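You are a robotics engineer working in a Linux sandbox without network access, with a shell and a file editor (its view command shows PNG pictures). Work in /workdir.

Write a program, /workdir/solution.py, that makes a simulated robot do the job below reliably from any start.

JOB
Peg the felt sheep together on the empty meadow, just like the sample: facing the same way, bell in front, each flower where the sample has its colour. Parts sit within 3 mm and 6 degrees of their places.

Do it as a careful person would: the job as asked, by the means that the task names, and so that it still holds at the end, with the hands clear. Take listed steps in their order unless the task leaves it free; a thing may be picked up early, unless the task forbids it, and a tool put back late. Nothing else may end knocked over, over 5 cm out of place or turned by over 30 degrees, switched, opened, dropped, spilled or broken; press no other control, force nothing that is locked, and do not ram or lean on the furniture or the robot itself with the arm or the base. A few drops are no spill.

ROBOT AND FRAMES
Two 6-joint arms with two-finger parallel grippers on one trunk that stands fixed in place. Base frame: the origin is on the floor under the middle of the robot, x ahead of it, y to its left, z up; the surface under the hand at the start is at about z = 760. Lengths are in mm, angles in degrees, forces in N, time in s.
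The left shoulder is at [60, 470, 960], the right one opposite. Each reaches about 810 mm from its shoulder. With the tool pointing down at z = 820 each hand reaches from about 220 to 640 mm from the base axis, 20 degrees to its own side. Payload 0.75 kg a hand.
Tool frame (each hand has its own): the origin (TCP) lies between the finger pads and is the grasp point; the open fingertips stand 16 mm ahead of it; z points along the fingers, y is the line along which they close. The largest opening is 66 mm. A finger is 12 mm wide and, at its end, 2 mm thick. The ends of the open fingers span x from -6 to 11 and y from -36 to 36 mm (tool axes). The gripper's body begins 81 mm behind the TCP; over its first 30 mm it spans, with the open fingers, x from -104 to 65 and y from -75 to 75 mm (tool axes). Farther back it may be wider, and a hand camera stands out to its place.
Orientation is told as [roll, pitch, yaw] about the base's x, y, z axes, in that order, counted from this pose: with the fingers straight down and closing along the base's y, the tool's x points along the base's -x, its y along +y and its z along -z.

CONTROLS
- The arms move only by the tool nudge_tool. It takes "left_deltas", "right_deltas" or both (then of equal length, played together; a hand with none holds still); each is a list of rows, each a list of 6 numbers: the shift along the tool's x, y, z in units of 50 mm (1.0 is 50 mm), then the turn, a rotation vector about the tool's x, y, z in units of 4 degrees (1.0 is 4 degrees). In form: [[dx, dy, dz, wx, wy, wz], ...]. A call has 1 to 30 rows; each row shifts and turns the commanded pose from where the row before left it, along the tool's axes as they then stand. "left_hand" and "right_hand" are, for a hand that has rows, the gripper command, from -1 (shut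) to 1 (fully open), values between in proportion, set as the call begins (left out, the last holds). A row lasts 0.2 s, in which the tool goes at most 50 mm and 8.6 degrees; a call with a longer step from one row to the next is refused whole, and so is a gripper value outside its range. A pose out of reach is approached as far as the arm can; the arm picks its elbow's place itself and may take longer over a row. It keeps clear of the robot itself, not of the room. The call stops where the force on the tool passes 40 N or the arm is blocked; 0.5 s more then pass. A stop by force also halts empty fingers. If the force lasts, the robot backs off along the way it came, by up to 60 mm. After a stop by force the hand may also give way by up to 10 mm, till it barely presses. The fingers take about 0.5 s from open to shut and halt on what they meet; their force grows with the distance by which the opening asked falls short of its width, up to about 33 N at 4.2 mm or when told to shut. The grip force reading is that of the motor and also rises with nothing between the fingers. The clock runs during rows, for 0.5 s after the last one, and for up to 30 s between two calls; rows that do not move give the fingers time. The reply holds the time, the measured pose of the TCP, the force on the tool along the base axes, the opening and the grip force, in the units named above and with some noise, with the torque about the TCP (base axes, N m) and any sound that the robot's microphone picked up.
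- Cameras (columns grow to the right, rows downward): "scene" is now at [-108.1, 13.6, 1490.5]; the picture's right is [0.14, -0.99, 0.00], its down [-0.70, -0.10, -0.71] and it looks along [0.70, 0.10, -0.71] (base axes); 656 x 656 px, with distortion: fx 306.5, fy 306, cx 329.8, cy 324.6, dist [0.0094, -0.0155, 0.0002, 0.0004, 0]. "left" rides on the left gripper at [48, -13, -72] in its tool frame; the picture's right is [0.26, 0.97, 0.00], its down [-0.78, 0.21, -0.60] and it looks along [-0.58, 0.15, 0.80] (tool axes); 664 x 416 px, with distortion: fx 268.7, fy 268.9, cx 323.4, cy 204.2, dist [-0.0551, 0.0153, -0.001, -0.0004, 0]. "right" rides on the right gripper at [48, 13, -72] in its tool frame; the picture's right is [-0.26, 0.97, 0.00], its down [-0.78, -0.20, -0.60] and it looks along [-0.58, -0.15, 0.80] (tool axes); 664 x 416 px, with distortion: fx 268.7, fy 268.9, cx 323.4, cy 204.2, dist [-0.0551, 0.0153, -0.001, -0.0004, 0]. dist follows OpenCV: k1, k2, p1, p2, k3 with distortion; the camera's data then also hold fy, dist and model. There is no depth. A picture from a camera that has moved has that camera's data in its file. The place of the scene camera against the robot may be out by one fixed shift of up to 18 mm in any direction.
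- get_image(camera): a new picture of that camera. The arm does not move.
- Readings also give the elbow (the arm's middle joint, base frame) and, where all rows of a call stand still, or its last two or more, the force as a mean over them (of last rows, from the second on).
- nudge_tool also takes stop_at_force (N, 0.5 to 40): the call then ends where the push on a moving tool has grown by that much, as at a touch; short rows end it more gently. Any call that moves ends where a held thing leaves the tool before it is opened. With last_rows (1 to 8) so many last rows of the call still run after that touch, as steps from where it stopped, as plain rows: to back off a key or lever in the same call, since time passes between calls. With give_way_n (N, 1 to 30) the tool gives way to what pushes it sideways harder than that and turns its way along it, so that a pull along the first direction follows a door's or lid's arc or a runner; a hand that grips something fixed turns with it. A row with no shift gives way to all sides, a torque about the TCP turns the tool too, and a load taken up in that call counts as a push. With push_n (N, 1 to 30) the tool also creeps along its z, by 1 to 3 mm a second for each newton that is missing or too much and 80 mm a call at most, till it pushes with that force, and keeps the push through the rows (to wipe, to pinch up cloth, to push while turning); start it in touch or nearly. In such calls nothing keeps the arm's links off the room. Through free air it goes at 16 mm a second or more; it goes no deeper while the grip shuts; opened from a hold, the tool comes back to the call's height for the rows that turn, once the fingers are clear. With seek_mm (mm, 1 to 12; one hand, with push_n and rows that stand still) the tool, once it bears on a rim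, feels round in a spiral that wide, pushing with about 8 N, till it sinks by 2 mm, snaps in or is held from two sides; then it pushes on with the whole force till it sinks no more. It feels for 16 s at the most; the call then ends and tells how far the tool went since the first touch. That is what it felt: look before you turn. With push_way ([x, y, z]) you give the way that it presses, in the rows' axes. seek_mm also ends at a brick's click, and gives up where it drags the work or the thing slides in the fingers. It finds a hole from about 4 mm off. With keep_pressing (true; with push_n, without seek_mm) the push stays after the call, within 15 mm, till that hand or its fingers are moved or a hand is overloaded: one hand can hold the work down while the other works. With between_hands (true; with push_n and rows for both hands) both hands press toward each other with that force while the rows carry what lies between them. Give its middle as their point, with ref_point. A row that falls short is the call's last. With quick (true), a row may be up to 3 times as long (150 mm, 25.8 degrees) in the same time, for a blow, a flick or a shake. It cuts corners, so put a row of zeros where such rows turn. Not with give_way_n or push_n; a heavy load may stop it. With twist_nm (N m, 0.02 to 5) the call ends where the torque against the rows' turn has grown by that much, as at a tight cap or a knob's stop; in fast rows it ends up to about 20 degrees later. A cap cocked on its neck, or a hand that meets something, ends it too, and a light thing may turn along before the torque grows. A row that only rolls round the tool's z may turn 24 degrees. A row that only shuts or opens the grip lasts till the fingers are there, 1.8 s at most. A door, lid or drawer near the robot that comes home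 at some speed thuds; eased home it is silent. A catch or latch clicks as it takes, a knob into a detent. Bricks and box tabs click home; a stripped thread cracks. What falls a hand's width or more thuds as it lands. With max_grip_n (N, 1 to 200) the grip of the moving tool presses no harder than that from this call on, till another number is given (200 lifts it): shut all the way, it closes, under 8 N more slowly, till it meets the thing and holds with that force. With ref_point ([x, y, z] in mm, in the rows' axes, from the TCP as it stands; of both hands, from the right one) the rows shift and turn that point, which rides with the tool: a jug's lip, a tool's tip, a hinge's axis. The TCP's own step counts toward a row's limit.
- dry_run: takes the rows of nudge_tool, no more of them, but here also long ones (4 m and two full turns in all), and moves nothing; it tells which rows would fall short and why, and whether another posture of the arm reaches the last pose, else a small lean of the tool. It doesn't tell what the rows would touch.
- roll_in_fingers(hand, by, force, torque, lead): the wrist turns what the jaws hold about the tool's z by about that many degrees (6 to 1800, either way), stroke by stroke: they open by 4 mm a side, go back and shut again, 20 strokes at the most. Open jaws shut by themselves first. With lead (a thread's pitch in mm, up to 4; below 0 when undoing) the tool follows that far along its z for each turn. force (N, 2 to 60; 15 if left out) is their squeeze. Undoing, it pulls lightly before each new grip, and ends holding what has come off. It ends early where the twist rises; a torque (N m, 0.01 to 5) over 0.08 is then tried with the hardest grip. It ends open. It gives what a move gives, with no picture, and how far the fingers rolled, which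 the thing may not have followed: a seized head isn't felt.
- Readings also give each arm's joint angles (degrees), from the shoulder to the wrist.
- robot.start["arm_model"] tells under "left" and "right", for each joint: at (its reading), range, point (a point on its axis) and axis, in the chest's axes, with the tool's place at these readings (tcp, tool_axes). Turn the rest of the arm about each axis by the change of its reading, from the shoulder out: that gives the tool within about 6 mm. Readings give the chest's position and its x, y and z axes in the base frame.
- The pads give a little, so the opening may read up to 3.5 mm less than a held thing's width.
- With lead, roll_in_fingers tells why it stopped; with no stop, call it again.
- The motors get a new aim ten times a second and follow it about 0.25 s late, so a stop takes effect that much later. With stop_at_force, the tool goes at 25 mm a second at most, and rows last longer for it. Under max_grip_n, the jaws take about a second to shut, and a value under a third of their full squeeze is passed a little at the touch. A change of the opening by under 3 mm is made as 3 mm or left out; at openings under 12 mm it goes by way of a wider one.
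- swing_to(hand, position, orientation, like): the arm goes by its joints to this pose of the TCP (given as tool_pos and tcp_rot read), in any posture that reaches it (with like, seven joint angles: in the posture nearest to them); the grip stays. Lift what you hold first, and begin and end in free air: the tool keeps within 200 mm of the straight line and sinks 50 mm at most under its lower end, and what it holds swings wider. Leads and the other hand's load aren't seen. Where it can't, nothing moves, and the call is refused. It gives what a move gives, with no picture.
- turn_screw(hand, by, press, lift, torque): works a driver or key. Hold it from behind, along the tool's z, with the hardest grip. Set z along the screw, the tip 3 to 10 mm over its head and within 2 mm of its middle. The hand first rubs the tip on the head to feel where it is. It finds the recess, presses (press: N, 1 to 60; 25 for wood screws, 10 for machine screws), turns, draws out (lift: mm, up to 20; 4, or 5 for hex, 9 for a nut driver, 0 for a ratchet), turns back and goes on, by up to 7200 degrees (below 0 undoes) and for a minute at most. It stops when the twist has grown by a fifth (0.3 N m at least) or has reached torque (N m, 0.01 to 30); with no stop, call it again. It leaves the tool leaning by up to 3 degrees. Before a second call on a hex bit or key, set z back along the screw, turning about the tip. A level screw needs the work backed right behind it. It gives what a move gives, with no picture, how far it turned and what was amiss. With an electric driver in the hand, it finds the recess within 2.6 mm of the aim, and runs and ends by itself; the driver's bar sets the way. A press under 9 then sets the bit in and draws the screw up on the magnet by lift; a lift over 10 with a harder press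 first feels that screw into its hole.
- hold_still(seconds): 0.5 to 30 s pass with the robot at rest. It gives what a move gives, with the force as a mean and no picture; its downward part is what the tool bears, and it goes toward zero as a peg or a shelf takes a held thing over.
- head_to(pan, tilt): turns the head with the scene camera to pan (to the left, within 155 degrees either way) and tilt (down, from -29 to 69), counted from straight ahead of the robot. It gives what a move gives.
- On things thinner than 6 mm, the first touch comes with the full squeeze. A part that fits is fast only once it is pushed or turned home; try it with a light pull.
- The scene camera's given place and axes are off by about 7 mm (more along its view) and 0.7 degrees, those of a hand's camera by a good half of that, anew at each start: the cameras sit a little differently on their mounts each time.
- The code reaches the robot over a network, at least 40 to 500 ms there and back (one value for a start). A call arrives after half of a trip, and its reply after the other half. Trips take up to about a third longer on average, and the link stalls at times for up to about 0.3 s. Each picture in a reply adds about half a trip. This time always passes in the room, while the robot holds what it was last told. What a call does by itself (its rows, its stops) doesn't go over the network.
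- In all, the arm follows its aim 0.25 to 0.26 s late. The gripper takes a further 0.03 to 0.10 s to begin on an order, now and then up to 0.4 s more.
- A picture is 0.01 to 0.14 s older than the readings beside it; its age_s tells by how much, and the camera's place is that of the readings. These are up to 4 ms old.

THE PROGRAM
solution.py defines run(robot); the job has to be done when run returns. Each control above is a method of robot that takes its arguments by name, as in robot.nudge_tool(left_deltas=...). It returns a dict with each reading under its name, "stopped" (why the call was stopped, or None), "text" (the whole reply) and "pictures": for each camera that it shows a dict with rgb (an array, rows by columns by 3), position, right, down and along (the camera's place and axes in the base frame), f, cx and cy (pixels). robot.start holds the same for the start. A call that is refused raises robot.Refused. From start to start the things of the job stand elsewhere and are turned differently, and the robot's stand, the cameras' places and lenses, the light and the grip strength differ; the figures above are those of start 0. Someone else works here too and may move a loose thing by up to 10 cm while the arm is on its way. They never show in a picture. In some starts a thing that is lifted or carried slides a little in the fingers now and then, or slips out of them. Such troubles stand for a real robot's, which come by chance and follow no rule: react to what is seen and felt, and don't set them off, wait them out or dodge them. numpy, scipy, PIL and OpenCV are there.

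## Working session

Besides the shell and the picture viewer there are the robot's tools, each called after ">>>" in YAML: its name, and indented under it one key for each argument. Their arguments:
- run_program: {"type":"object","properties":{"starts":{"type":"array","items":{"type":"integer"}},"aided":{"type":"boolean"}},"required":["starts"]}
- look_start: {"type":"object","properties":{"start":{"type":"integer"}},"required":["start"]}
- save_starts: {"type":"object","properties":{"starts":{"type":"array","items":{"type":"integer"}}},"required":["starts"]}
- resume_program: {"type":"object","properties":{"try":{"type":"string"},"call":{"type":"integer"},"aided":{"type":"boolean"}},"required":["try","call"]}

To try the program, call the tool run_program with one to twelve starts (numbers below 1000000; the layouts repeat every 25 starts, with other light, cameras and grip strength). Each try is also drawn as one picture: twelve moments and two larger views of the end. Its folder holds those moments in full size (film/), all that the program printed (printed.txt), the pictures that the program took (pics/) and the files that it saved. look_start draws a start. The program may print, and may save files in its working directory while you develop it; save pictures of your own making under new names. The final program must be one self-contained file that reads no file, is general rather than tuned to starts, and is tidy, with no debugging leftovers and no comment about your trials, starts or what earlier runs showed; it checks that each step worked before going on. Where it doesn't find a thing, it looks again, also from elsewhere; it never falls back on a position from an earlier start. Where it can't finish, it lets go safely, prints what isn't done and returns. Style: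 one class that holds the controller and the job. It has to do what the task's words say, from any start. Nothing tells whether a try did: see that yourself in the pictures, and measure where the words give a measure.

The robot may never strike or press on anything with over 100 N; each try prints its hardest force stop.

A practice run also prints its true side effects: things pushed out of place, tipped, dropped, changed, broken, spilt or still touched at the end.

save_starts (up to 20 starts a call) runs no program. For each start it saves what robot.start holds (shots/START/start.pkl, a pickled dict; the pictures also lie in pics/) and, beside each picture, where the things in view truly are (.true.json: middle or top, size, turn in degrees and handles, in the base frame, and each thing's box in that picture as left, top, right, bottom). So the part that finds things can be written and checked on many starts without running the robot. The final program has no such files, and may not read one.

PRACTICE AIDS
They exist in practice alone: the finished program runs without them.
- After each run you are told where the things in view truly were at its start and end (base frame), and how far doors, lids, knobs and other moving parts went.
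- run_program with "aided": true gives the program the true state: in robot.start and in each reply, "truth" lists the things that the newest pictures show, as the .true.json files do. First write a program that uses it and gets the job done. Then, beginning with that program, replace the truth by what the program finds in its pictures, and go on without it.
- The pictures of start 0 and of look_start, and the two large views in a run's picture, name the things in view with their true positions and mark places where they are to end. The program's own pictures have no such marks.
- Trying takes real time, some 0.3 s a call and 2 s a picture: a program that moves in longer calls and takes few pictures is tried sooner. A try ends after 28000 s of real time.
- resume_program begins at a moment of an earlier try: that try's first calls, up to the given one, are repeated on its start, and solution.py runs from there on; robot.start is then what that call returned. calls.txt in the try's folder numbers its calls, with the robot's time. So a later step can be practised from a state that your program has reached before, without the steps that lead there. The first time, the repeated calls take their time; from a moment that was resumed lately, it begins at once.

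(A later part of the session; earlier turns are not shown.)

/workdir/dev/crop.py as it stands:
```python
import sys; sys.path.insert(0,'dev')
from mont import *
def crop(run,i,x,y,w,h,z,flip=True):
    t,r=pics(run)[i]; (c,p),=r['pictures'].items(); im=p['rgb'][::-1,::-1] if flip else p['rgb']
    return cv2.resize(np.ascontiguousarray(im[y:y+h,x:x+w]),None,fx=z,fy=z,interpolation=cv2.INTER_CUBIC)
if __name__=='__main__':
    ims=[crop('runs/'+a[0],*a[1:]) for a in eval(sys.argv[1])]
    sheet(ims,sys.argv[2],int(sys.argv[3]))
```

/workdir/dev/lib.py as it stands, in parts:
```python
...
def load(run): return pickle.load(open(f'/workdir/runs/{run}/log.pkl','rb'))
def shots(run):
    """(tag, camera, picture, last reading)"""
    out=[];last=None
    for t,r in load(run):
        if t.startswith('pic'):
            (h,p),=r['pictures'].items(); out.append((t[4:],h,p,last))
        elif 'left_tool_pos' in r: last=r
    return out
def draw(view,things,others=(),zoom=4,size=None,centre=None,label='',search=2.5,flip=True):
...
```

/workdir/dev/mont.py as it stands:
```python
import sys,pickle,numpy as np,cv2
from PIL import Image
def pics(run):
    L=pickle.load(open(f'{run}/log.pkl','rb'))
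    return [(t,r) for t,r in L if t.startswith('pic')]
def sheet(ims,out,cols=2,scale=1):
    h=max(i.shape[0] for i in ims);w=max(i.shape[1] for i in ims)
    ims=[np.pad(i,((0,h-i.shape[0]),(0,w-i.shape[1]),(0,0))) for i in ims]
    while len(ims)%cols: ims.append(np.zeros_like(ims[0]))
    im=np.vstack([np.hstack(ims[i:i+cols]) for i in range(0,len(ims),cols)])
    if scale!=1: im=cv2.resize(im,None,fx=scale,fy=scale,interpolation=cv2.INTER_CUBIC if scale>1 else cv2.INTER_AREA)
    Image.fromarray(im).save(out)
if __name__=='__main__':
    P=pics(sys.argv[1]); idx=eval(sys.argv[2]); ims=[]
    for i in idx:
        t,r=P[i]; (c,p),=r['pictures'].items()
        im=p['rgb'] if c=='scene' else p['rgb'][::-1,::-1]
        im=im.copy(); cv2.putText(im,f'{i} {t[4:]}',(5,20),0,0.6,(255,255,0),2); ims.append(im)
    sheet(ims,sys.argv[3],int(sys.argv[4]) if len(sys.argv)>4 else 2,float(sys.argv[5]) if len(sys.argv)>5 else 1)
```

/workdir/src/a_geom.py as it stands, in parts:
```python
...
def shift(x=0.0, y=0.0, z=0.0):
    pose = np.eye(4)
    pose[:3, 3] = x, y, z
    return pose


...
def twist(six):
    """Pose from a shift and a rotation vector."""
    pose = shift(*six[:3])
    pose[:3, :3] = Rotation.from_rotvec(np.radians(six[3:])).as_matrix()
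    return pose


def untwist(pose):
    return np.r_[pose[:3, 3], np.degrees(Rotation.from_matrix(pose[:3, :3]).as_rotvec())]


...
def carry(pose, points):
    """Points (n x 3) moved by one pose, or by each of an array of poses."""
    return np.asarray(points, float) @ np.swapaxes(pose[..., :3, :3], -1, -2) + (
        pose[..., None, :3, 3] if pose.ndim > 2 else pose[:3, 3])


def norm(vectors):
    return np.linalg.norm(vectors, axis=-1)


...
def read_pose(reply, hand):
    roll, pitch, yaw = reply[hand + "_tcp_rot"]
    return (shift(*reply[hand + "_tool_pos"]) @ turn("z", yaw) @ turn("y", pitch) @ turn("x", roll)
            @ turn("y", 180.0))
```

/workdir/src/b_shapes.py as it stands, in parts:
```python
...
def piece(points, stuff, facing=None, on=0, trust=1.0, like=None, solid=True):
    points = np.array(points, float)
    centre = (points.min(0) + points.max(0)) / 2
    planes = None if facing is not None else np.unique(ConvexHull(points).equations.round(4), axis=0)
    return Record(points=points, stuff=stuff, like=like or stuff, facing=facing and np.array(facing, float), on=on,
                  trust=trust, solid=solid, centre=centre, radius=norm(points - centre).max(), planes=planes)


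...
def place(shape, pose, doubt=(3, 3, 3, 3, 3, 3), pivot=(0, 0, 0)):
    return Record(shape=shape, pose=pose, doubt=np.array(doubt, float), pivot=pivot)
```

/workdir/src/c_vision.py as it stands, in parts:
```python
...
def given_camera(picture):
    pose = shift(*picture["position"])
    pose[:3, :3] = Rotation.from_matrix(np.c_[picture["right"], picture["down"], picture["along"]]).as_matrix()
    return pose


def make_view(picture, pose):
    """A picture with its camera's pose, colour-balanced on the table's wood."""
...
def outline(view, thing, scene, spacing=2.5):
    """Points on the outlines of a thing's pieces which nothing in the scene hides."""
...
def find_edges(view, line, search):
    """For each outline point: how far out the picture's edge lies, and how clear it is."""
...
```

View /workdir/v_a.png

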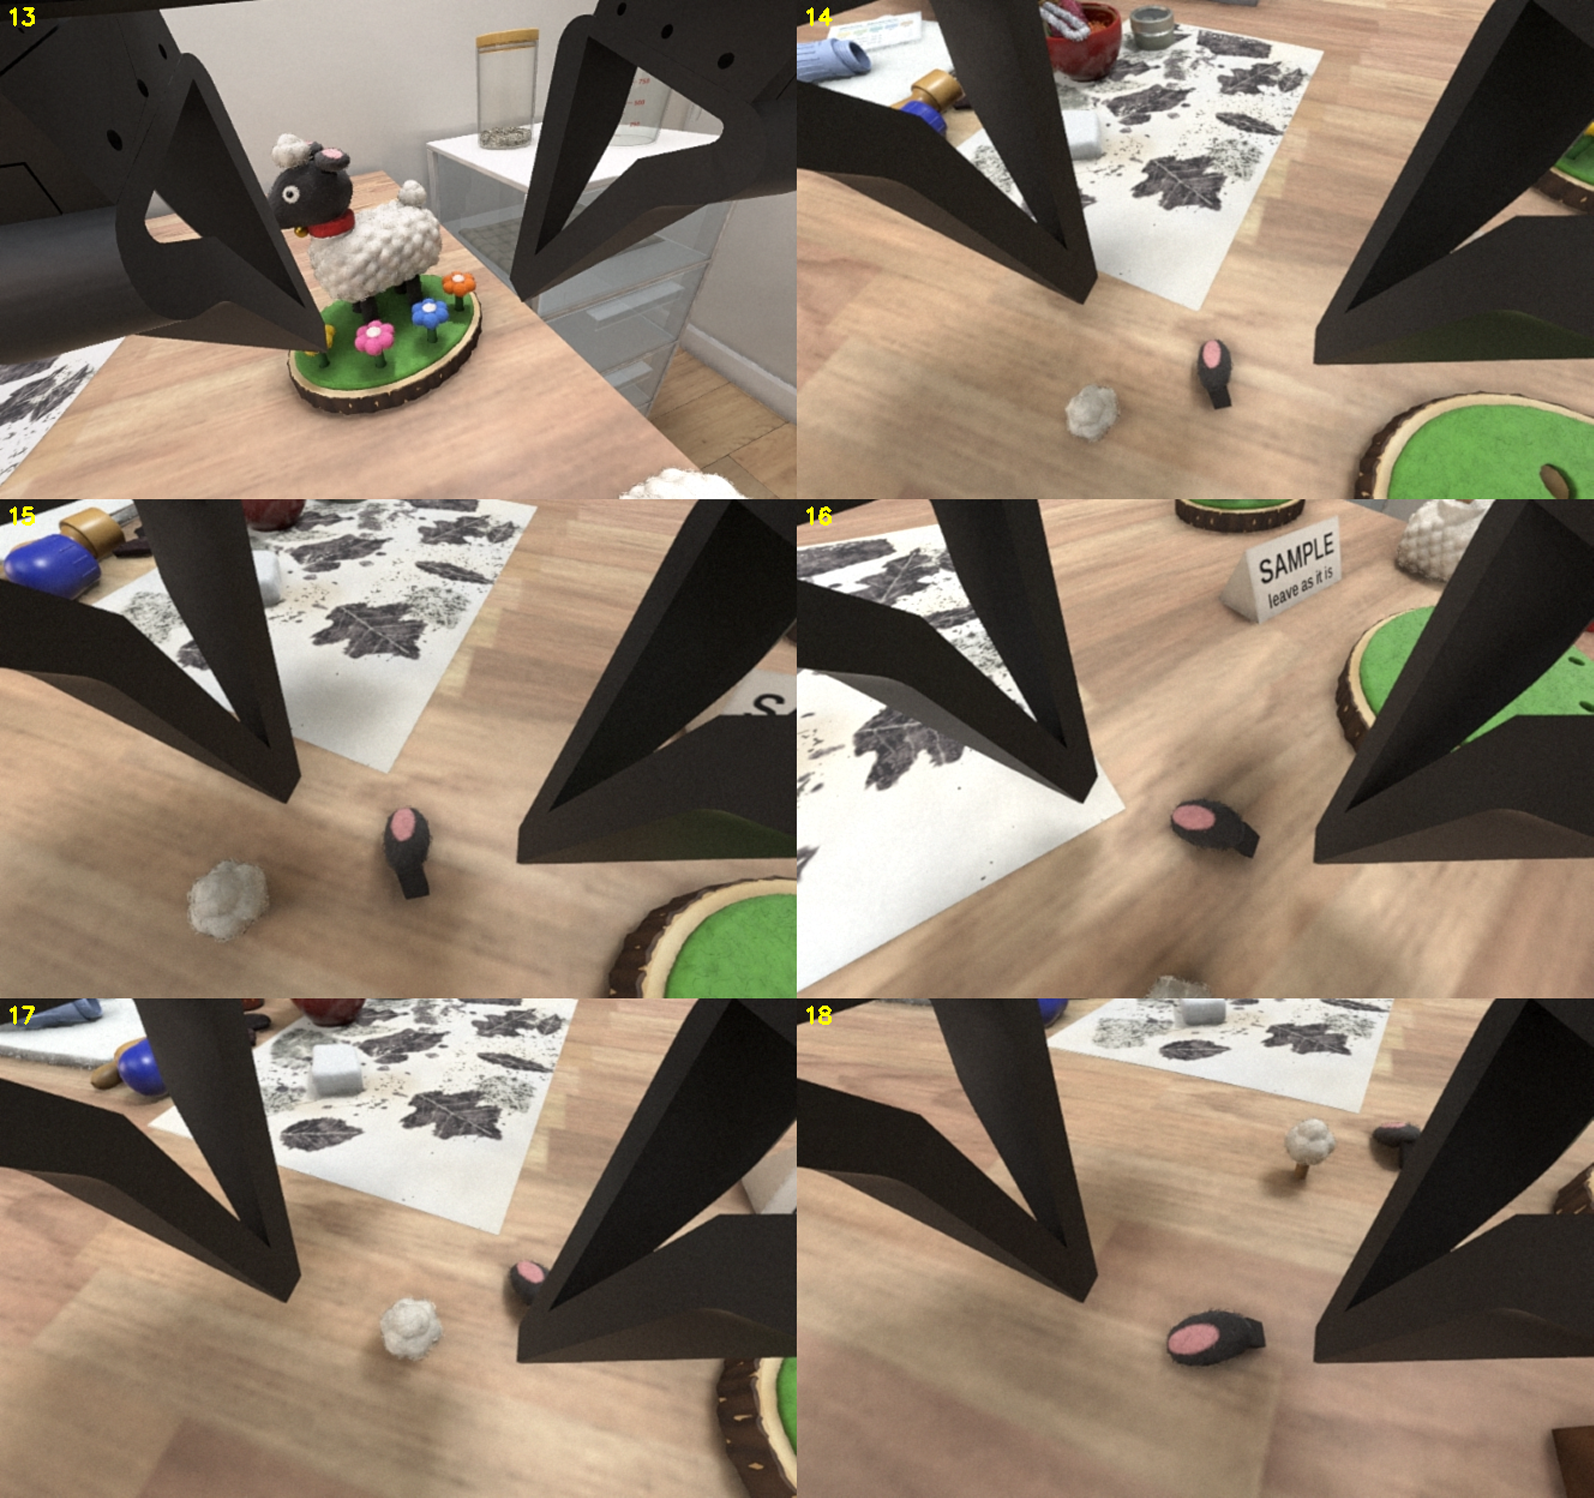

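View /workdir/v_layouts.png

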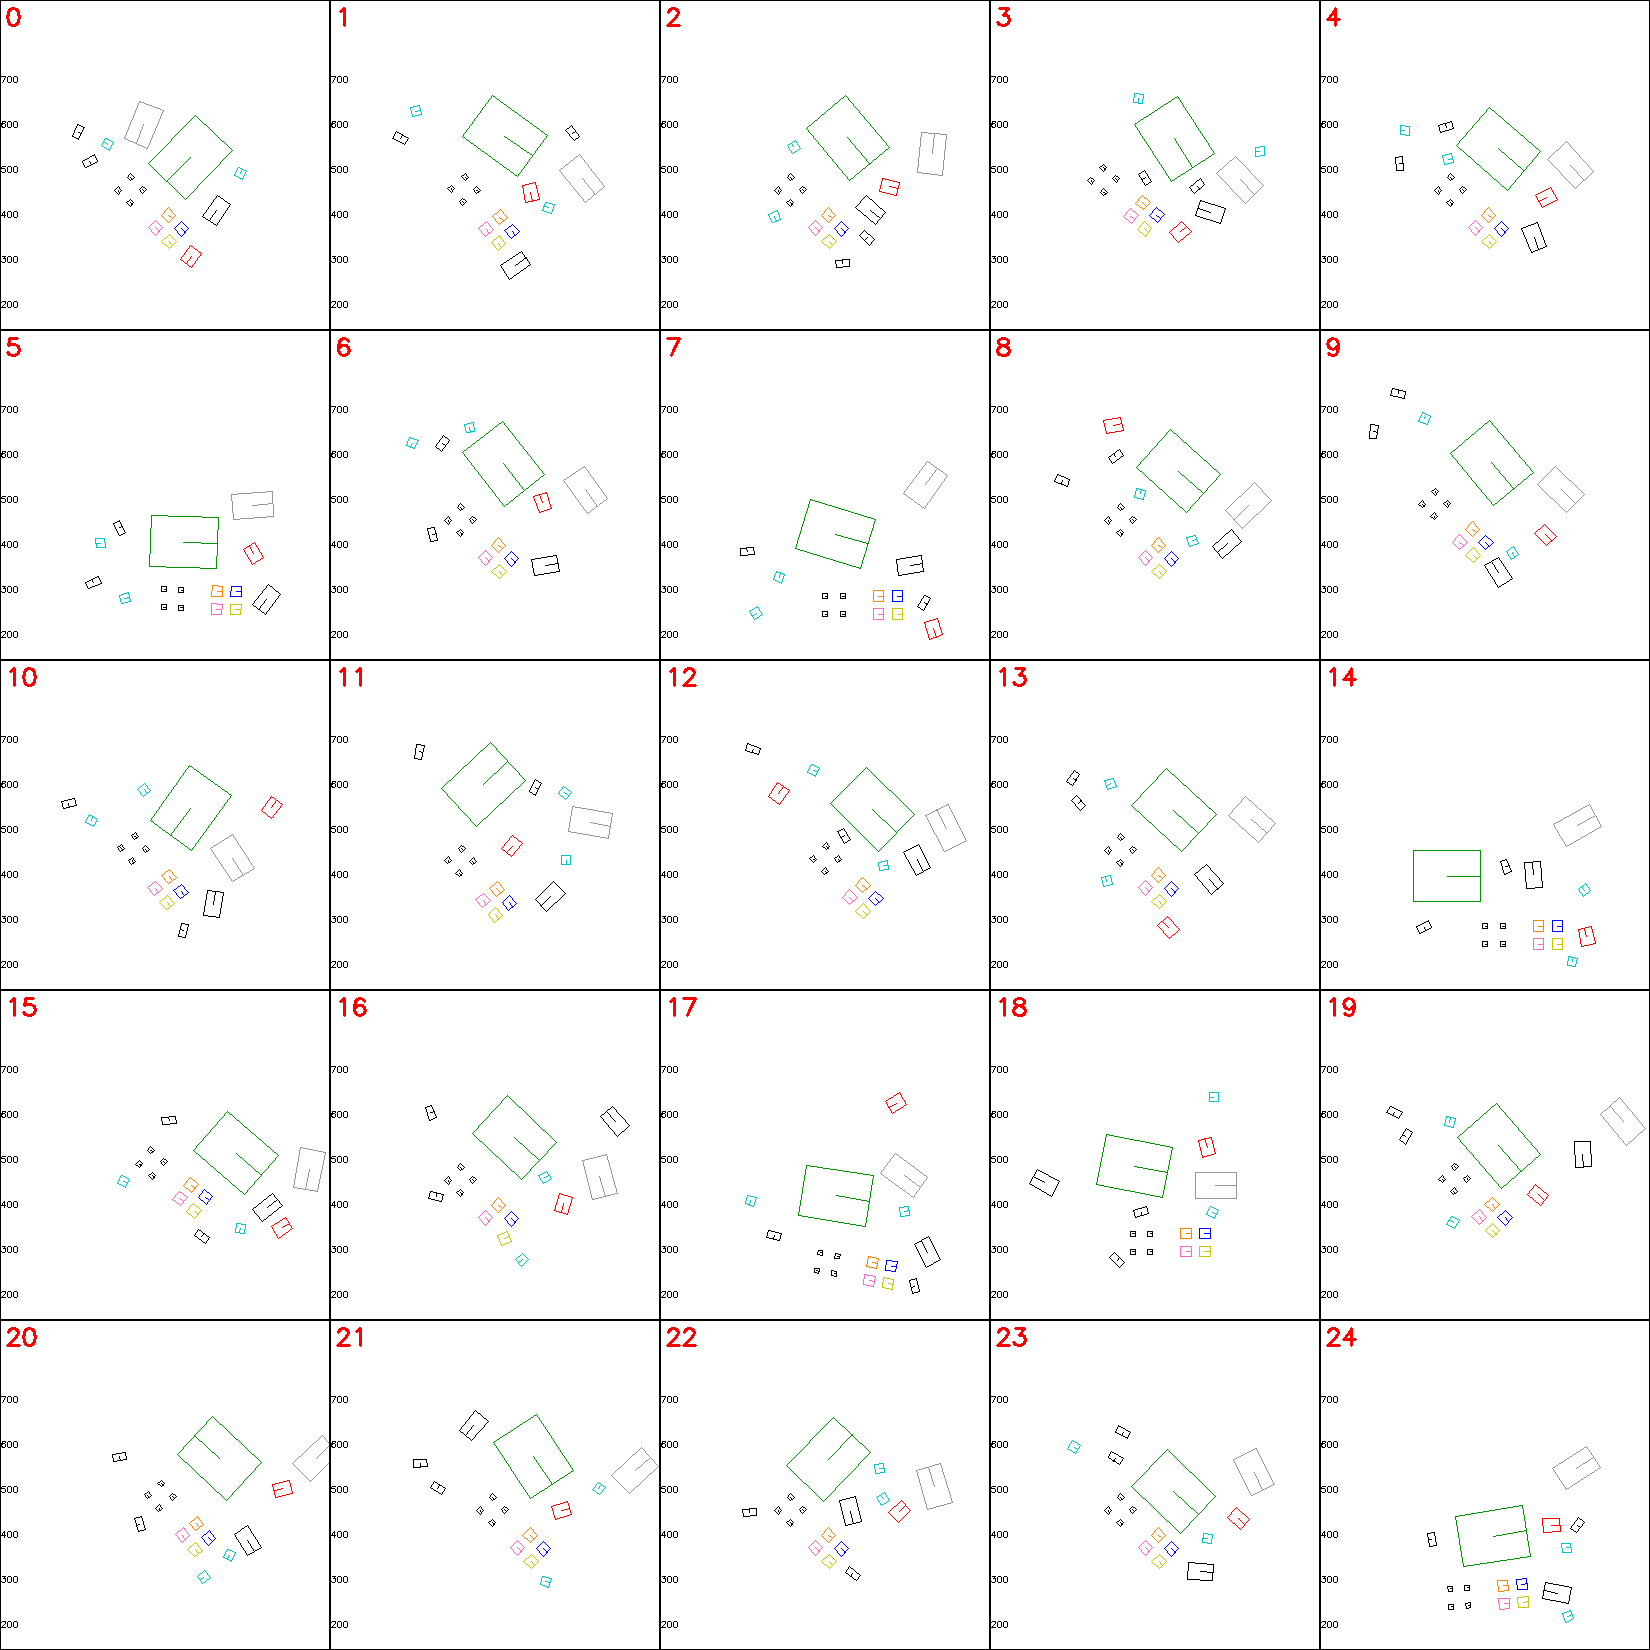

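```bash
cd /workdir && cat dev/t9.py | head -80; python3 - <<'E'
import sys; sys.path.insert(0,'dev')
from lib import *
for run in('004_start5','005_start5','005_start4','006_start5'):
    print(run)
    for i,(t,h,p,r) in enumerate(shots(run)):
        if h!='scene': print(' ',i,t,h,r[h+'_tool_pos'],r[h+'_tcp_rot'],np.array(r[h+'_joint angles'])[[0,1,3,4,5,6]],r[h+'_gripper_width'])
E
```

```text
import pickle,sys; sys.path.insert(0,'dev')
from kin import *; from vis0 import *
np.set_printoptions(precision=3,suppress=True,linewidth=170)
for s in list(range(0,8))+[25,26,27]:
    r=pickle.load(open(f'shots/{s}/start.pkl','rb'))
    for h in('left','right'):
        cam=Cam(r['pictures'][h]);p=np.array(r[h+'_tool_pos']);R=rpy(r[h+'_tcp_rot'])
        print(s,h,R.T@(cam.C-p),np.degrees(Rot.from_matrix(R.T@cam.R).as_rotvec()),cam.K[[0,1,0,1],[0,1,2,2]],cam.d,cam.rgb.shape)
    cam=Cam(r['pictures']['scene']);print('   scene',cam.C,cam.K[[0,1,0,1],[0,1,2,2]])
004_start5
  1  right [400.0, -43.4, 900.5] [-0.2, 0.2, 0.0] [51.5 43.3 53.9  0.1 83.2 51.4] 66.0
  2  right [402.9, -39.6, 833.0] [0.3, -0.2, 0.0] [51.5 47.6 59.   0.1 73.1 51.4] 66.0
  3  right [492.3, -192.8, 868.2] [-0.4, 0.9, -0.3] [32.6 38.  69.9  0.2 73.2 32.7] 66.0
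  4  right [388.1, -196.6, 806.7] [-0.3, 0.7, 0.0] [ 39.7  28.7 100.2   0.3  51.9  39.5] 66.0
  5  right [384.7, -199.5, 851.8] [-0.6, 1.0, -0.1] [39.7 23.3 99.1  0.3 58.8 39.6] 66.0
  6  right [285.2, -226.1, 828.7] [-0.1, 0.3, -0.1] [ 47.2  12.1 122.9   0.2  45.3  47.1] 66.0
  7  right [284.3, -226.9, 828.8] [0.1, 0.2, 59.6] [ 47.3  11.9 123.3   0.   45.1 -12.3] 66.0
  8  right [282.2, -228.6, 895.1] [-0.6, 0.6, 0.4] [ 47.3   3.5 118.9   0.1  58.5  46.8] 66.0
  9  right [284.4, -133.7, 839.5] [-0.2, 0.1, -0.1] [ 56.3  21.3 105.3   0.   53.7  56.2] 66.0
  10  right [283.6, -133.5, 891.7] [-0.9, 0.6, -0.2] [ 56.4  16.5 101.2   0.   63.5  56.5] 66.0
  11  right [446.6, -129.5, 999.5] [-0.1, 0.3, -0.2] [41.3 34.  51.5  0.1 94.8 41.4] 66.0
  12  right [544.3, -127.5, 977.8] [0.0, -19.0, 0.1] [ 39.2  41.   45.2 -12.1  79.   39.9] 66.0
  13  right [560.7, -130.3, 888.8] [-0.3, -28.7, 0.1] [ 40.1  40.7  65.6 -22.9  53.4  50.5] 66.0
  14  left [443.7, 103.5, 850.5] [0.0, 0.4, -0.1] [43.6 42.3 65.5  0.3 72.6 43.4] 66.0
  15  left [447.0, 100.5, 804.8] [-0.4, -0.1, 0.0] [43.6 46.4 66.9  0.3 66.3 43.4] 66.0
  16  left [445.9, 102.2, 801.3] [-0.1, 0.1, -59.0] [ 43.6  46.7  67.1   0.1  66.3 -15.5] 66.0
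  17  left [409.4, 142.2, 813.0] [0.5, 0.8, -0.8] [43.1 36.1 84.9  0.2 59.9 42.2] 66.0
  18  left [324.4, 160.2, 795.6] [0.4, 0.3, -0.1] [ 49.5  27.1 105.9   0.   47.5  49.4] 66.0
  19  left [321.5, 163.5, 891.6] [0.8, 0.6, 0.0] [ 49.5  16.3 101.6   0.   63.2  49.5] 66.0
005_start5
  0  right [410.5, -41.2, 844.7] [0.6, -4.7, 49.9] [50.5 44.  63.5  0.6 67.8  0.4] 66.0
  1  right [403.5, -37.6, 842.6] [1.8, -3.1, 48.6] [51.  45.  62.1  1.7 69.7  1.7] 66.0
  2  right [395.7, -33.7, 839.7] [2.8, -1.9, 47.8] [51.4 45.7 61.3  2.9 71.   2.6] 66.0
  3  right [399.2, -33.4, 837.7] [2.1, -2.9, 48.7] [51.4 45.7 61.7  2.1 69.6  2. ] 66.0
  4  right [404.8, -38.0, 832.6] [0.9, -3.5, 50.2] [51.1 45.6 62.9  0.9 68.1  0.5] 66.0
  5  right [411.3, -42.3, 835.6] [-0.7, -4.3, 51.3] [50.8 44.9 63.6 -0.7 67.2 -0.2] 66.0
  6  right [418.8, -47.5, 836.5] [-1.8, -5.2, 52.3] [50.3 44.4 64.6 -1.8 65.9 -1.3] 66.0
  7  right [425.8, -51.7, 838.6] [-2.9, -5.9, 53.7] [49.7 43.9 65.1 -2.8 65.  -2.8] 66.0
  8  right [422.0, -51.0, 839.8] [-1.8, -5.4, 52.7] [49.7 43.8 65.  -1.7 65.7 -2.3] 66.0
  9  right [417.0, -47.4, 843.8] [-0.9, -5.0, 51.4] [50.1 43.8 64.1 -0.9 67.1 -1. ] 66.0
  10  right [410.5, -42.8, 844.8] [0.5, -4.1, 49.9] [50.4 44.2 63.   0.5 68.7  0.3] 66.0
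  11  right [411.2, -42.7, 840.8] [0.0, -18.9, 50.5] [50.6 35.6 82.1 -0.1 43.5  0.2] 66.0
  12  right [414.3, -43.9, 840.3] [-0.1, -0.2, 109.8] [ 50.2  48.2  56.4   0.   75.3 -59.6] 66.0
  13  right [414.6, -43.1, 839.9] [0.0, 0.0, -9.3] [50.3 48.6 55.7  0.  75.7 59.5] 66.0
  14  right [410.6, -40.3, 852.3] [0.1, -38.8, 50.7] [ 50.8  28.4 100.2   0.1  12.6  -0.1] 66.0
  15  right [412.7, -44.2, 851.3] [0.0, -0.3, 169.6] [  50.2   47.5   55.6    0.3   77.  -119.5] 66.0
  16  right [414.9, -43.5, 850.5] [0.1, 0.0, -134.8] [  50.3   47.8   55.2   -0.1   77.  -175. ] 66.0
  17  right [412.7, -43.9, 861.6] [1.1, 0.1, 156.1] [  50.5   47.7   53.1   -0.4   80.1 -105.5] 66.0
  18  right [412.9, -44.3, 949.8] [-10.6, -17.2, 17.9] [ 57.2  37.1  57.8 -19.4  79.1  43.6] 66.0
  19  left [414.2, -43.5, 846.6] [-0.2, -34.8, -54.9] [55.4 41.2 75.8 -0.1 28.3  0.5] 66.0
  20  left [405.4, -45.2, 840.9] [-2.6, -33.3, -52.6] [55.9 41.6 75.7  1.6 29.4  1.3] 66.0
  21  left [399.0, -47.6, 836.6] [-4.6, -32.1, -50.2] [56.3 42.1 75.1  2.7 30.5  2.8] 66.0
  22  left [402.0, -49.0, 838.4] [-3.2, -33.1, -52.2] [56.3 42.1 75.1  1.8 29.5  1.8] 66.0
  23  left [407.3, -45.2, 837.1] [-1.0, -33.6, -54.4] [56.  42.1 75.6  0.2 28.8  1.1] 66.0
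  24  left [413.5, -39.8, 835.6] [1.4, -34.2, -57.0] [55.4 41.8 76.6 -1.2 27.4 -0.3] 66.0
  25  left [418.7, -37.0, 838.4] [3.1, -35.0, -59.1] [55.  41.4 77.2 -1.8 26.3 -1.8] 66.0
  26  left [423.7, -33.0, 842.5] [5.8, -35.8, -61.7] [54.7 40.6 78.4 -4.  24.9 -2.1] 66.0
  27  left [421.6, -31.7, 842.1] [3.9, -35.3, -59.6] [54.5 40.5 78.4 -2.1 25.7 -2.3] 66.0
  28  left [416.5, -36.1, 844.5] [1.8, -34.8, -57.4] [55.  40.5 77.6 -1.  27.1 -1.1] 66.0
  29  left [411.8, -40.2, 844.1] [-0.6, -34.1, -54.5] [55.4 40.9 76.5  0.3 28.5  0.4] 66.0
  30  left [413.4, -41.1, 839.1] [0.5, -48.7, -55.7] [55.4 39.  89.  -4.8  3.4  4.6] 66.0
  31  left [411.1, -41.2, 840.3] [-27.7, -29.8, -8.8] [55.6 39.8 82.2 -0.3 18.3 39.5] 66.0
  32  left [411.7, -41.6, 841.1] [28.2, -29.4, -102.8] [ 55.5  39.8  82.   -0.6  18.4 -39.3] 66.0
  33  left [413.1, -40.9, 916.1] [-17.4, -40.7, -29.4] [55.4 31.9 82.1 -0.6 22.4 20. ] 66.0
005_start4
  0  right [552.0, -27.2, 846.6] [1.0, -34.5, 40.6] [41.9 49.2 60.3  0.5 36.   0.7] 66.0
  1  right [546.7, -23.8, 840.7] [3.0, -33.3, 38.5] [42.2 49.8 59.8  1.7 37.   1.7] 66.0
  2  right [537.7, -17.8, 835.4] [5.2, -31.9, 36.7] [42.9 50.4 59.3  3.1 38.2  2.8] 66.0
  3  right [542.3, -18.3, 836.5] [3.3, -33.0, 38.8] [42.8 50.5 59.2  1.8 37.3  1.8] 66.0
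  4  right [547.3, -25.1, 833.0] [1.2, -33.3, 40.6] [42.3 50.4 60.1  0.3 36.2  1.2] 66.0
  5  right [552.2, -30.7, 831.6] [-0.5, -34.0, 42.3] [41.8 50.1 61.2 -0.3 34.7 -0.2] 66.0
  6  right [557.1, -36.6, 834.2] [-2.6, -34.5, 44.5] [41.3 49.6 62.  -1.4 33.9 -1.5] 66.0
  7  right [563.8, -41.0, 840.1] [-4.9, -35.7, 46.9] [40.8 49.  62.6 -2.5 32.5 -2.9] 66.0
  8  right [561.4, -41.5, 839.7] [-2.9, -35.1, 44.4] [40.8 48.9 62.5 -1.5 33.5 -1.7] 66.0
  9  right [555.3, -35.6, 841.4] [-1.1, -34.5, 42.5] [41.4 48.9 61.8 -0.7 34.8 -0.4] 66.0
  10  right [550.9, -31.0, 842.2] [0.9, -34.2, 40.8] [41.7 48.9 61.5  0.7 35.4  0.1] 66.0
  11  right [552.1, -30.4, 836.3] [0.2, -48.3, 41.6] [41.8 45.6 76.2  0.4  9.9 -0.3] 66.0
  12  right [551.7, -31.2, 839.6] [-27.7, -29.8, 88.5] [ 41.7  47.   68.3   0.1  25.  -39.3] 66.0
  13  right [552.5, -29.4, 840.3] [28.2, -29.3, -5.5] [41.7 47.3 67.5  0.5 25.5 39.3] 66.0
  14  right [553.5, -29.1, 916.6] [-17.8, -40.8, 68.0] [ 41.8  39.8  68.    0.1  28.3 -19.7] 66.0
  15  left [550.4, -32.0, 841.6] [-1.2, -33.8, -44.3] [45.5 62.2 35.4  0.7 48.7  0.5] 66.0
  16  left [543.5, -35.0, 834.4] [-3.2, -32.8, -42.7] [45.8 62.7 35.5  2.  49.   1.3] 66.0
  17  left [535.5, -41.0, 834.4] [-5.4, -31.6, -40.9] [46.4 63.4 33.7  3.2 51.1  2.6] 66.0
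  18  left [536.9, -39.7, 828.0] [-4.0, -31.9, -42.3] [46.4 63.6 34.6  2.5 49.8  1.8] 66.0
  19  left [543.2, -33.9, 823.5] [-1.9, -32.5, -44.1] [45.9 63.5 35.7  1.3 48.2  0.6] 66.0
  20  left [550.6, -30.0, 827.5] [0.6, -33.5, -46.1] [45.6 63.  36.4 -0.4 47.2 -0.2] 66.0
  21  left [557.5, -25.3, 832.3] [2.5, -34.7, -48.0] [45.1 62.  37.9 -1.2 45.4 -1.5] 66.0
  22  left [564.5, -21.8, 836.1] [5.1, -35.4, -50.6] [44.8 61.7 38.2 -2.4 44.5 -3. ] 66.0
  23  left [560.1, -22.1, 836.6] [3.0, -34.9, -48.7] [44.7 61.3 38.6 -1.1 45.2 -2.6] 66.0
  24  left [557.8, -25.5, 843.2] [0.8, -34.9, -46.5] [44.8 61.3 37.3  0.2 46.6 -1.6] 66.0
  25  left [551.5, -30.4, 842.5] [-1.3, -33.8, -44.4] [45.3 62.1 35.4  1.  48.8  0.1] 66.0
  26  left [550.9, -29.7, 832.9] [-0.7, -48.3, -44.9] [45.4 53.9 60.2  1.1 17.7 -0.8] 66.0
  27  left [550.8, -31.3, 838.3] [-27.9, -29.1, 1.2] [45.5 57.5 47.6  0.9 35.4 38.7] 66.0
  28  left [551.9, -32.1, 838.7] [27.5, -29.8, -92.4] [ 45.5  57.7  47.3   0.6  35.3 -39.9] 66.0
  29  left [550.8, -32.2, 909.7] [-18.0, -39.8, -19.5] [45.5 50.6 48.7  1.1 37.7 18.8] 66.0
006_start5
  0 g1 left [421.4, 298.8, 862.0] [-0.3, -0.1, 0.3] [ 25.2  17.9 105.5   0.3  56.5  25.4] 66.0
  1 g0.3 left [420.5, 298.9, 861.2] [-0.3, 0.0, -0.1] [ 25.2  17.9 105.8   0.4  56.2  24.9] 42.9
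  2 g-0.3 left [420.2, 298.8, 861.1] [-0.4, 0.1, 0.0] [ 25.2  17.9 105.8   0.5  56.2  24.9] 23.1
  3 g-1 left [420.0, 298.7, 860.9] [-0.5, 0.1, 0.0] [ 25.2  17.9 105.8   0.6  56.2  24.8] 0.0
  4 g1 right [401.6, -47.4, 897.0] [0.4, -9.5, 89.3] [ 48.7  36.7  66.9   6.9  69.5 -42.7] 66.0
  5 g0.3 right [401.4, -46.7, 897.3] [0.5, -9.7, 89.3] [ 48.7  36.8  66.9   7.1  69.5 -42.9] 42.9
  6 g-0.3 right [401.9, -45.9, 897.5] [0.5, -9.7, 89.4] [ 48.7  37.   66.4   7.1  69.7 -42.9] 23.1
  7 g-1 right [401.8, -45.8, 897.4] [0.5, -9.7, 89.5] [ 48.7  37.   66.4   7.1  69.7 -43. ] 0.0
  8 y90 left [380.0, 96.0, 1035.9] [1.5, -50.7, -90.6] [ 34.8   7.5  99.4  52.9  51.7 -81.6] 66.0
  9 y45 left [380.0, 95.4, 1036.4] [1.6, -50.8, -90.7] [ 34.8   7.5  99.4  52.9  51.7 -81.6] 66.0
  10 y0 left [380.1, 95.2, 1036.6] [1.7, -50.8, -90.8] [ 34.8   7.5  99.3  52.9  51.7 -81.6] 66.0
  11 y-45 left [380.2, 95.0, 1036.8] [1.7, -50.8, -90.8] [ 34.8   7.5  99.3  52.9  51.7 -81.6] 66.0
  12 y-90 left [380.3, 94.9, 1036.9] [1.8, -50.8, -90.9] [ 34.8   7.5  99.2  52.8  51.7 -81.6] 66.0
```

```bash
cd /workdir && python3 dev/mont.py runs/006_start5 "[0,1,3,4,5,7]" v_a.png 3 0.85 && python3 dev/crop.py "[('006_start5',i,200,120,260,200,2.2) for i in (8,9,10,11,12)]" v_b.png 3; cat dev/t11.py | head -70
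```

```text
exec(open('/workdir/dev/lib.py').read())
st=pickle.load(open('shots/5/start.pkl','rb'))
for h in HANDS:
    a=arm_geometry(st,h);print(a)
    for t,r in load('005_start5')[::23]:
        if h+'_tool_pos' in r:
            q=inverse(a,read_pose(r,h));print(q-np.array(r[h+'_joint angles'])[[0,1,3,4,5,6]],difference(forward(a,q)[2],read_pose(r,h)))
ims=[]
for s,h in[(0,'left'),(6,'left'),(6,'right'),(7,'right'),(14,'left'),(24,'right'),(17,'right'),(12,'right')]:
    p=pickle.load(open(f'shots/{s}/start.pkl','rb'))['pictures'][h];v=make_view(p,given_camera(p))
    col={'black':(90,90,90),'wool':(255,255,255),'grass':(0,200,0),'red':(255,0,0),'skin':(0,255,255),'yellow':(255,255,0),'orange':(255,128,0),'pink':(255,0,255),'blue':(0,0,255)}
    im=sum(likeness(v,k)[...,None]*np.array(c) for k,c in col.items())
    ims+=[np.clip(v.rgb,0,255).astype(np.uint8)[::-1,::-1],np.clip(im,0,255).astype(np.uint8)[::-1,::-1]]
sheet(ims,'v_a.png',4,0.7)
```

View /workdir/v_a.png

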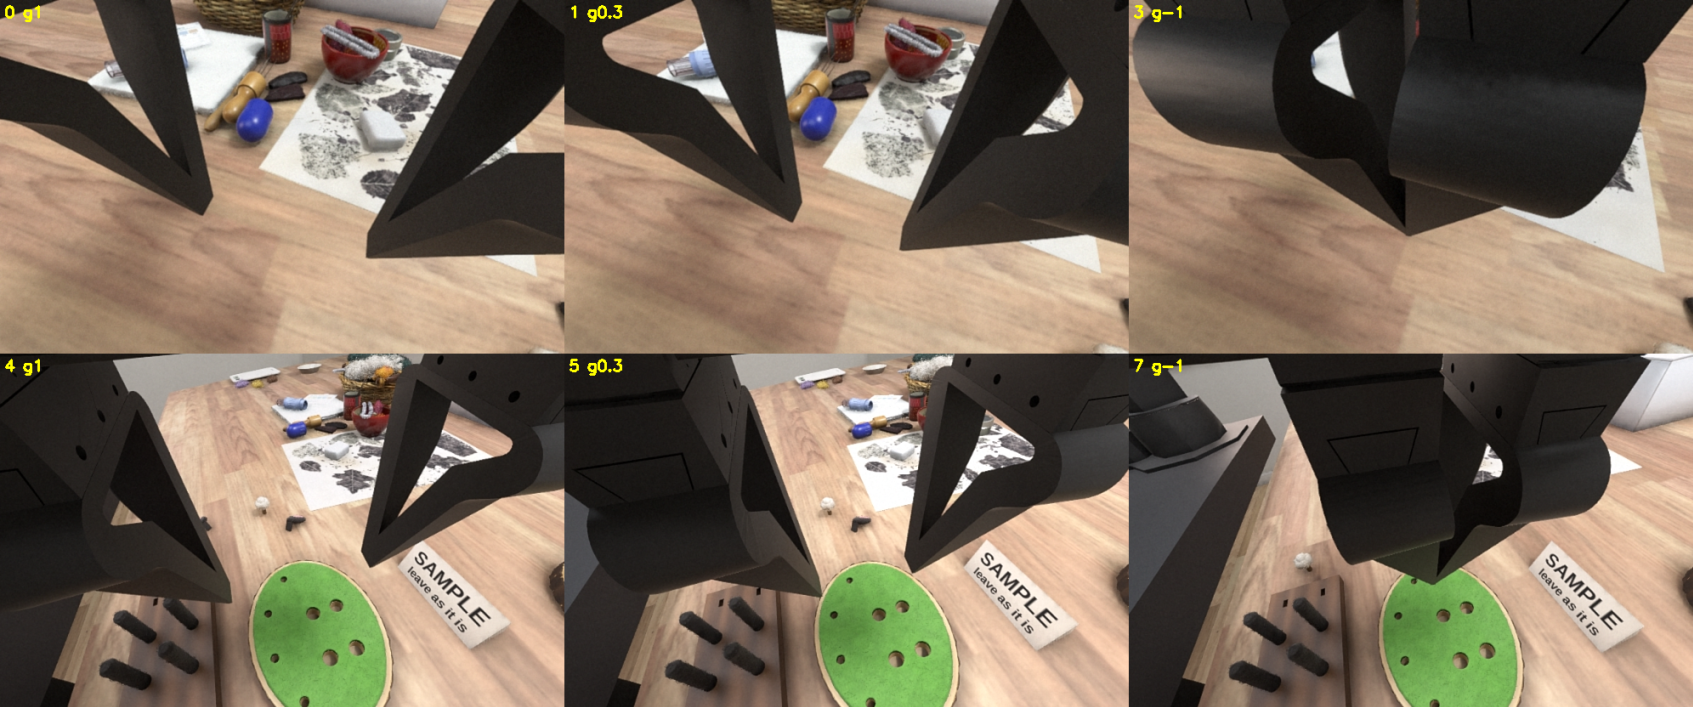

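View /workdir/v_b.png

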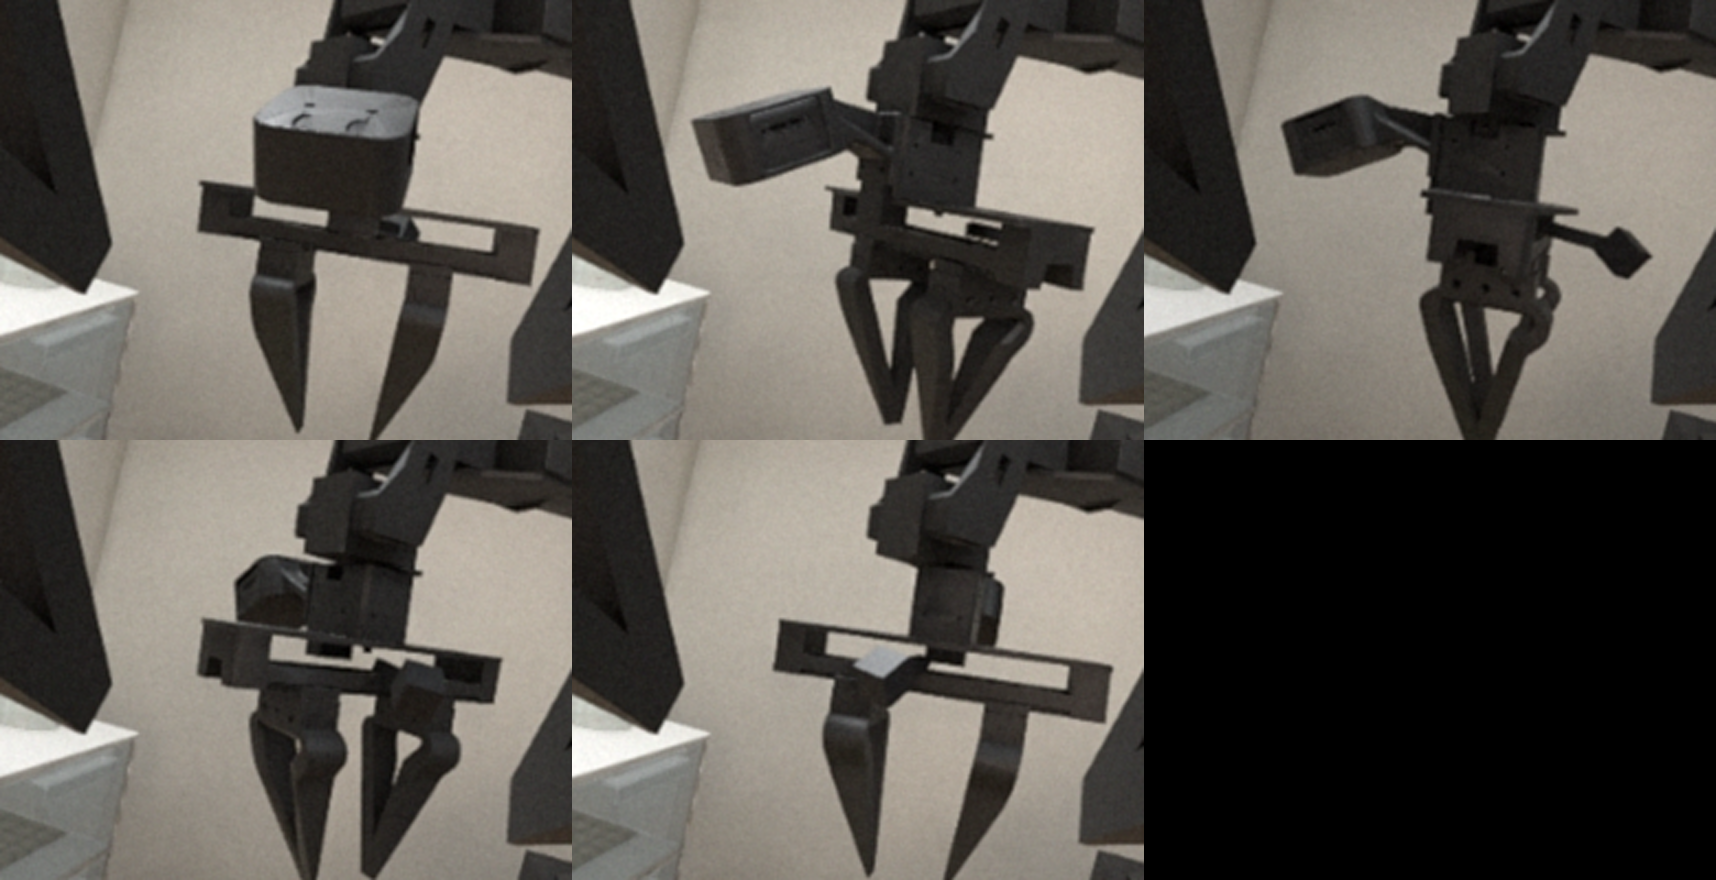

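```bash
cd /workdir && cat >> dev/lib.py <<'E'
def flat_pts(view,px):
    return cv2.undistortPointsIter(np.asarray(px,float).reshape(-1,1,2),view.lens,view.dist,None,None,(3,20,1e-6)).reshape(-1,2)
def hull_dist(local,pts):
    p=local[:,:2]/local[:,2:]
    r=p[cv2.convexHull((p*1000).astype(np.float32),returnPoints=False)[:,0]]
    s=np.roll(r,-1,0)-r; n=s[:,::-1]*[1,-1]/norm(s)[:,None]
    return (pts@n.T-np.sum(r*n,1)).max(1)
class Light:
    """stand-in for piece() that skips the hull planes"""
    def __enter__(s):
        g=globals(); s.old=g['piece']; g['piece']=lambda points,*a,**k:Record(points=np.array(points,float))
    def __exit__(s,*a): globals()['piece']=s.old
def shape_fit(build,par,sig,views,searches=(6,3,2),verbose=True):
    """build(dict)->list over views of (camera pose,[things],[others]); par: dict name->value(s); sig: dict name->sigma"""
    names=list(sig); sizes=[np.size(par[k]) for k in names]
    x0=np.concatenate([np.ravel(par[k]) for k in names]).astype(float); s0=np.concatenate([np.broadcast_to(np.ravel(sig[k]),n) for k,n in zip(names,sizes)]).astype(float)
    def unpack(x):
        d=dict(par);i=0
        for k,n in zip(names,sizes): d[k]=x[i:i+n].reshape(np.shape(par[k])) if np.ndim(par[k]) else x[i]; i+=n
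        return d
    x=x0.copy()
    for search in searches:
        obs=[]
        for vi,(v,(cam,things,others)) in enumerate(zip(views,build(unpack(x)))):
            v.pose=cam
            for ti,t in enumerate(things):
                l=outline(v,t,list(things)+list(others))
                if not len(l.points): continue
                off,w=find_edges(v,l,search); P=flat_pts(v,l.pixels+l.normals*off[:,None])
                for k in set(l.owner):
                    m=(l.owner==k)&(w>0.2)
                    if m.any(): obs.append((vi,ti,k,P[m],np.sqrt(w[m]*t.shape[k].trust)))
        def res(x,split=False):
            with Light(): B=build(unpack(x))
            ic=[inv(b[0]) for b in B]
            r=[hull_dist(carry(ic[vi]@B[vi][1][ti].pose,B[vi][1][ti].shape[k].points),P)*views[vi].lens[0,0]*w for vi,ti,k,P,w in obs]
            return r if split else np.concatenate(r)
        for it in range(4):
            r=res(x); J=np.stack([(res(x+np.eye(len(x))[i]*0.02)-r)/0.02 for i in range(len(x))],1)
            w=1/(1+(r/max(0.7,search/3/(it+1)))**2)
            N=J.T@(J*w[:,None])+np.diag(s0**-2)
            x=x-np.linalg.solve(N,J.T@(w*r)+(x-x0)/s0**2)
        r=res(x)
        if verbose: print('search',search,'n',len(r),'mad',np.median(np.abs(r)).round(3),'out',(np.abs(r)>1.3).mean().round(3))
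    d=unpack(x); B=build(d)
    for v,b in zip(views,B): v.pose=b[0]
    d['_sd']=unpack(np.sqrt(np.diag(np.linalg.inv(N)))); d['_res']=[(o[:3],q) for o,q in zip(obs,res(x,True))]
    return d,B
def show(d,keys):
    for k in keys: print(' ',k,np.round(d[k],2),'+-',np.round(d['_sd'][k],2))
NOMINAL={'left':twist([48.5,-13,-72.2,-31.2,-24,72.4]),'right':twist([48.5,12.8,-72.8,-25.7,-33.4,100.8])}
def start_of(n): return pickle.load(open(f'/workdir/shots/{n}/start.pkl','rb'))
def truth_of(n): return json.load(open(f'/workdir/shots/{n}/pics/000_scene.true.json'))['things']
E
cat > dev/f1.py <<'E'
exec(open('/workdir/dev/lib.py').read())
S=shots('006_start5')
for h in HANDS:
    M=[untwist(inv(read_pose(start_of(n),h))@given_camera(start_of(n)['pictures'][h])) for n in range(30)]
    print(h,np.mean(M,0),np.std(M,0))
def finger(p,op):
    out=[]
    for s in(1,-1):
        y=lambda v:s*(op/2+v)
        tip=[(-p['tw'],y(p['t0']),16),(p['tw'],y(p['t0']),16),(-p['tw'],y(p['tt']),16),(p['tw'],y(p['tt']),16)]
        base=[(p['a'][0],y(p['a'][1]),-16),(p['b'][0],y(p['b'][1]),-16),(p['c'][0],y(p['c'][1]),-16),(p['d'][0],y(p['d'][1]),-16)]
        out.append(piece(tip+base,'finger'))
        b=np.array(base); up=b+(b-np.array(tip)[[0,1,2,3]])*1.2
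        out.append(piece(np.r_[b+[0,0,3],up],None,like='finger'))
    return out
par=dict(tw=5,t0=0,tt=1.2,a=[-16.7,3],b=[14,3],c=[-14,16],d=[10.8,16],ml=[-10,0.5,4.6,0,0,0],mr=[-1.2,3.6,-8.5,0,0,0],ms=np.zeros((12,6)))
idx=[0,1,2,4,5,6]
views=[make_view(S[i][2],np.eye(4)) for i in idx]
def build(p):
    B=[]
    for i in idx:
        t,h,pic,r=S[i]; m=p['ml'] if h=='left' else p['mr']
        B.append((shift(*m[:3])@NOMINAL[h]@twist(np.r_[0,0,0,m[3:]]),[place(finger(p,r[h+'_gripper_width']),np.eye(4))],[]))
    return B
d,B=shape_fit(build,par,dict(tw=1,tt=1,t0=0.3,a=3,b=3,c=3,d=3,ml=[5,5,5,1,1,1],mr=[5,5,5,1,1,1]),views,searches=(14,8,4,2))
show(d,['tw','t0','tt','a','b','c','d','ml','mr'])
sheet([draw(v,b[1],zoom=1.6,size=(340,230),centre=(330,200)) for v,b in zip(views,B)],'v_a.png',3)
E
time python3 dev/f1.py
```

```text
left [ 48.56 -12.91 -72.14 -31.15 -23.97  72.42] [0.95 0.87 0.16 0.07 0.07 0.06]
right [ 48.32  12.69 -72.61 -25.68 -33.37 100.78] [0.94 0.43 0.89 0.08 0.07 0.06]
search 14 n 718 mad 0.135 out 0.022
search 8 n 731 mad 0.125 out 0.014
search 4 n 707 mad 0.111 out 0.003
search 2 n 704 mad 0.102 out 0.0
  tw 4.93 +- 0.07
  t0 -0.05 +- 0.05
  tt 1.64 +- 0.27
  a [-16.57   3.16] +- [0.35 0.1 ]
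  b [13.76  2.96] +- [0.66 2.95]
  c [-14.02  16.  ] +- [3. 3.]
  d [11.25 15.81] +- [0.41 0.84]
  ml [-10.87   0.13   4.58   0.18   0.26  -0.03] +- [0.82 0.28 0.51 0.58 0.19 0.1 ]
  mr [-3.61  5.55 -8.74  0.02 -0.25  0.05] +- [0.98 0.39 0.63 0.6  0.22 0.11]
real	0m1.810s
user	0m1.650s
sys	0m0.321s
```

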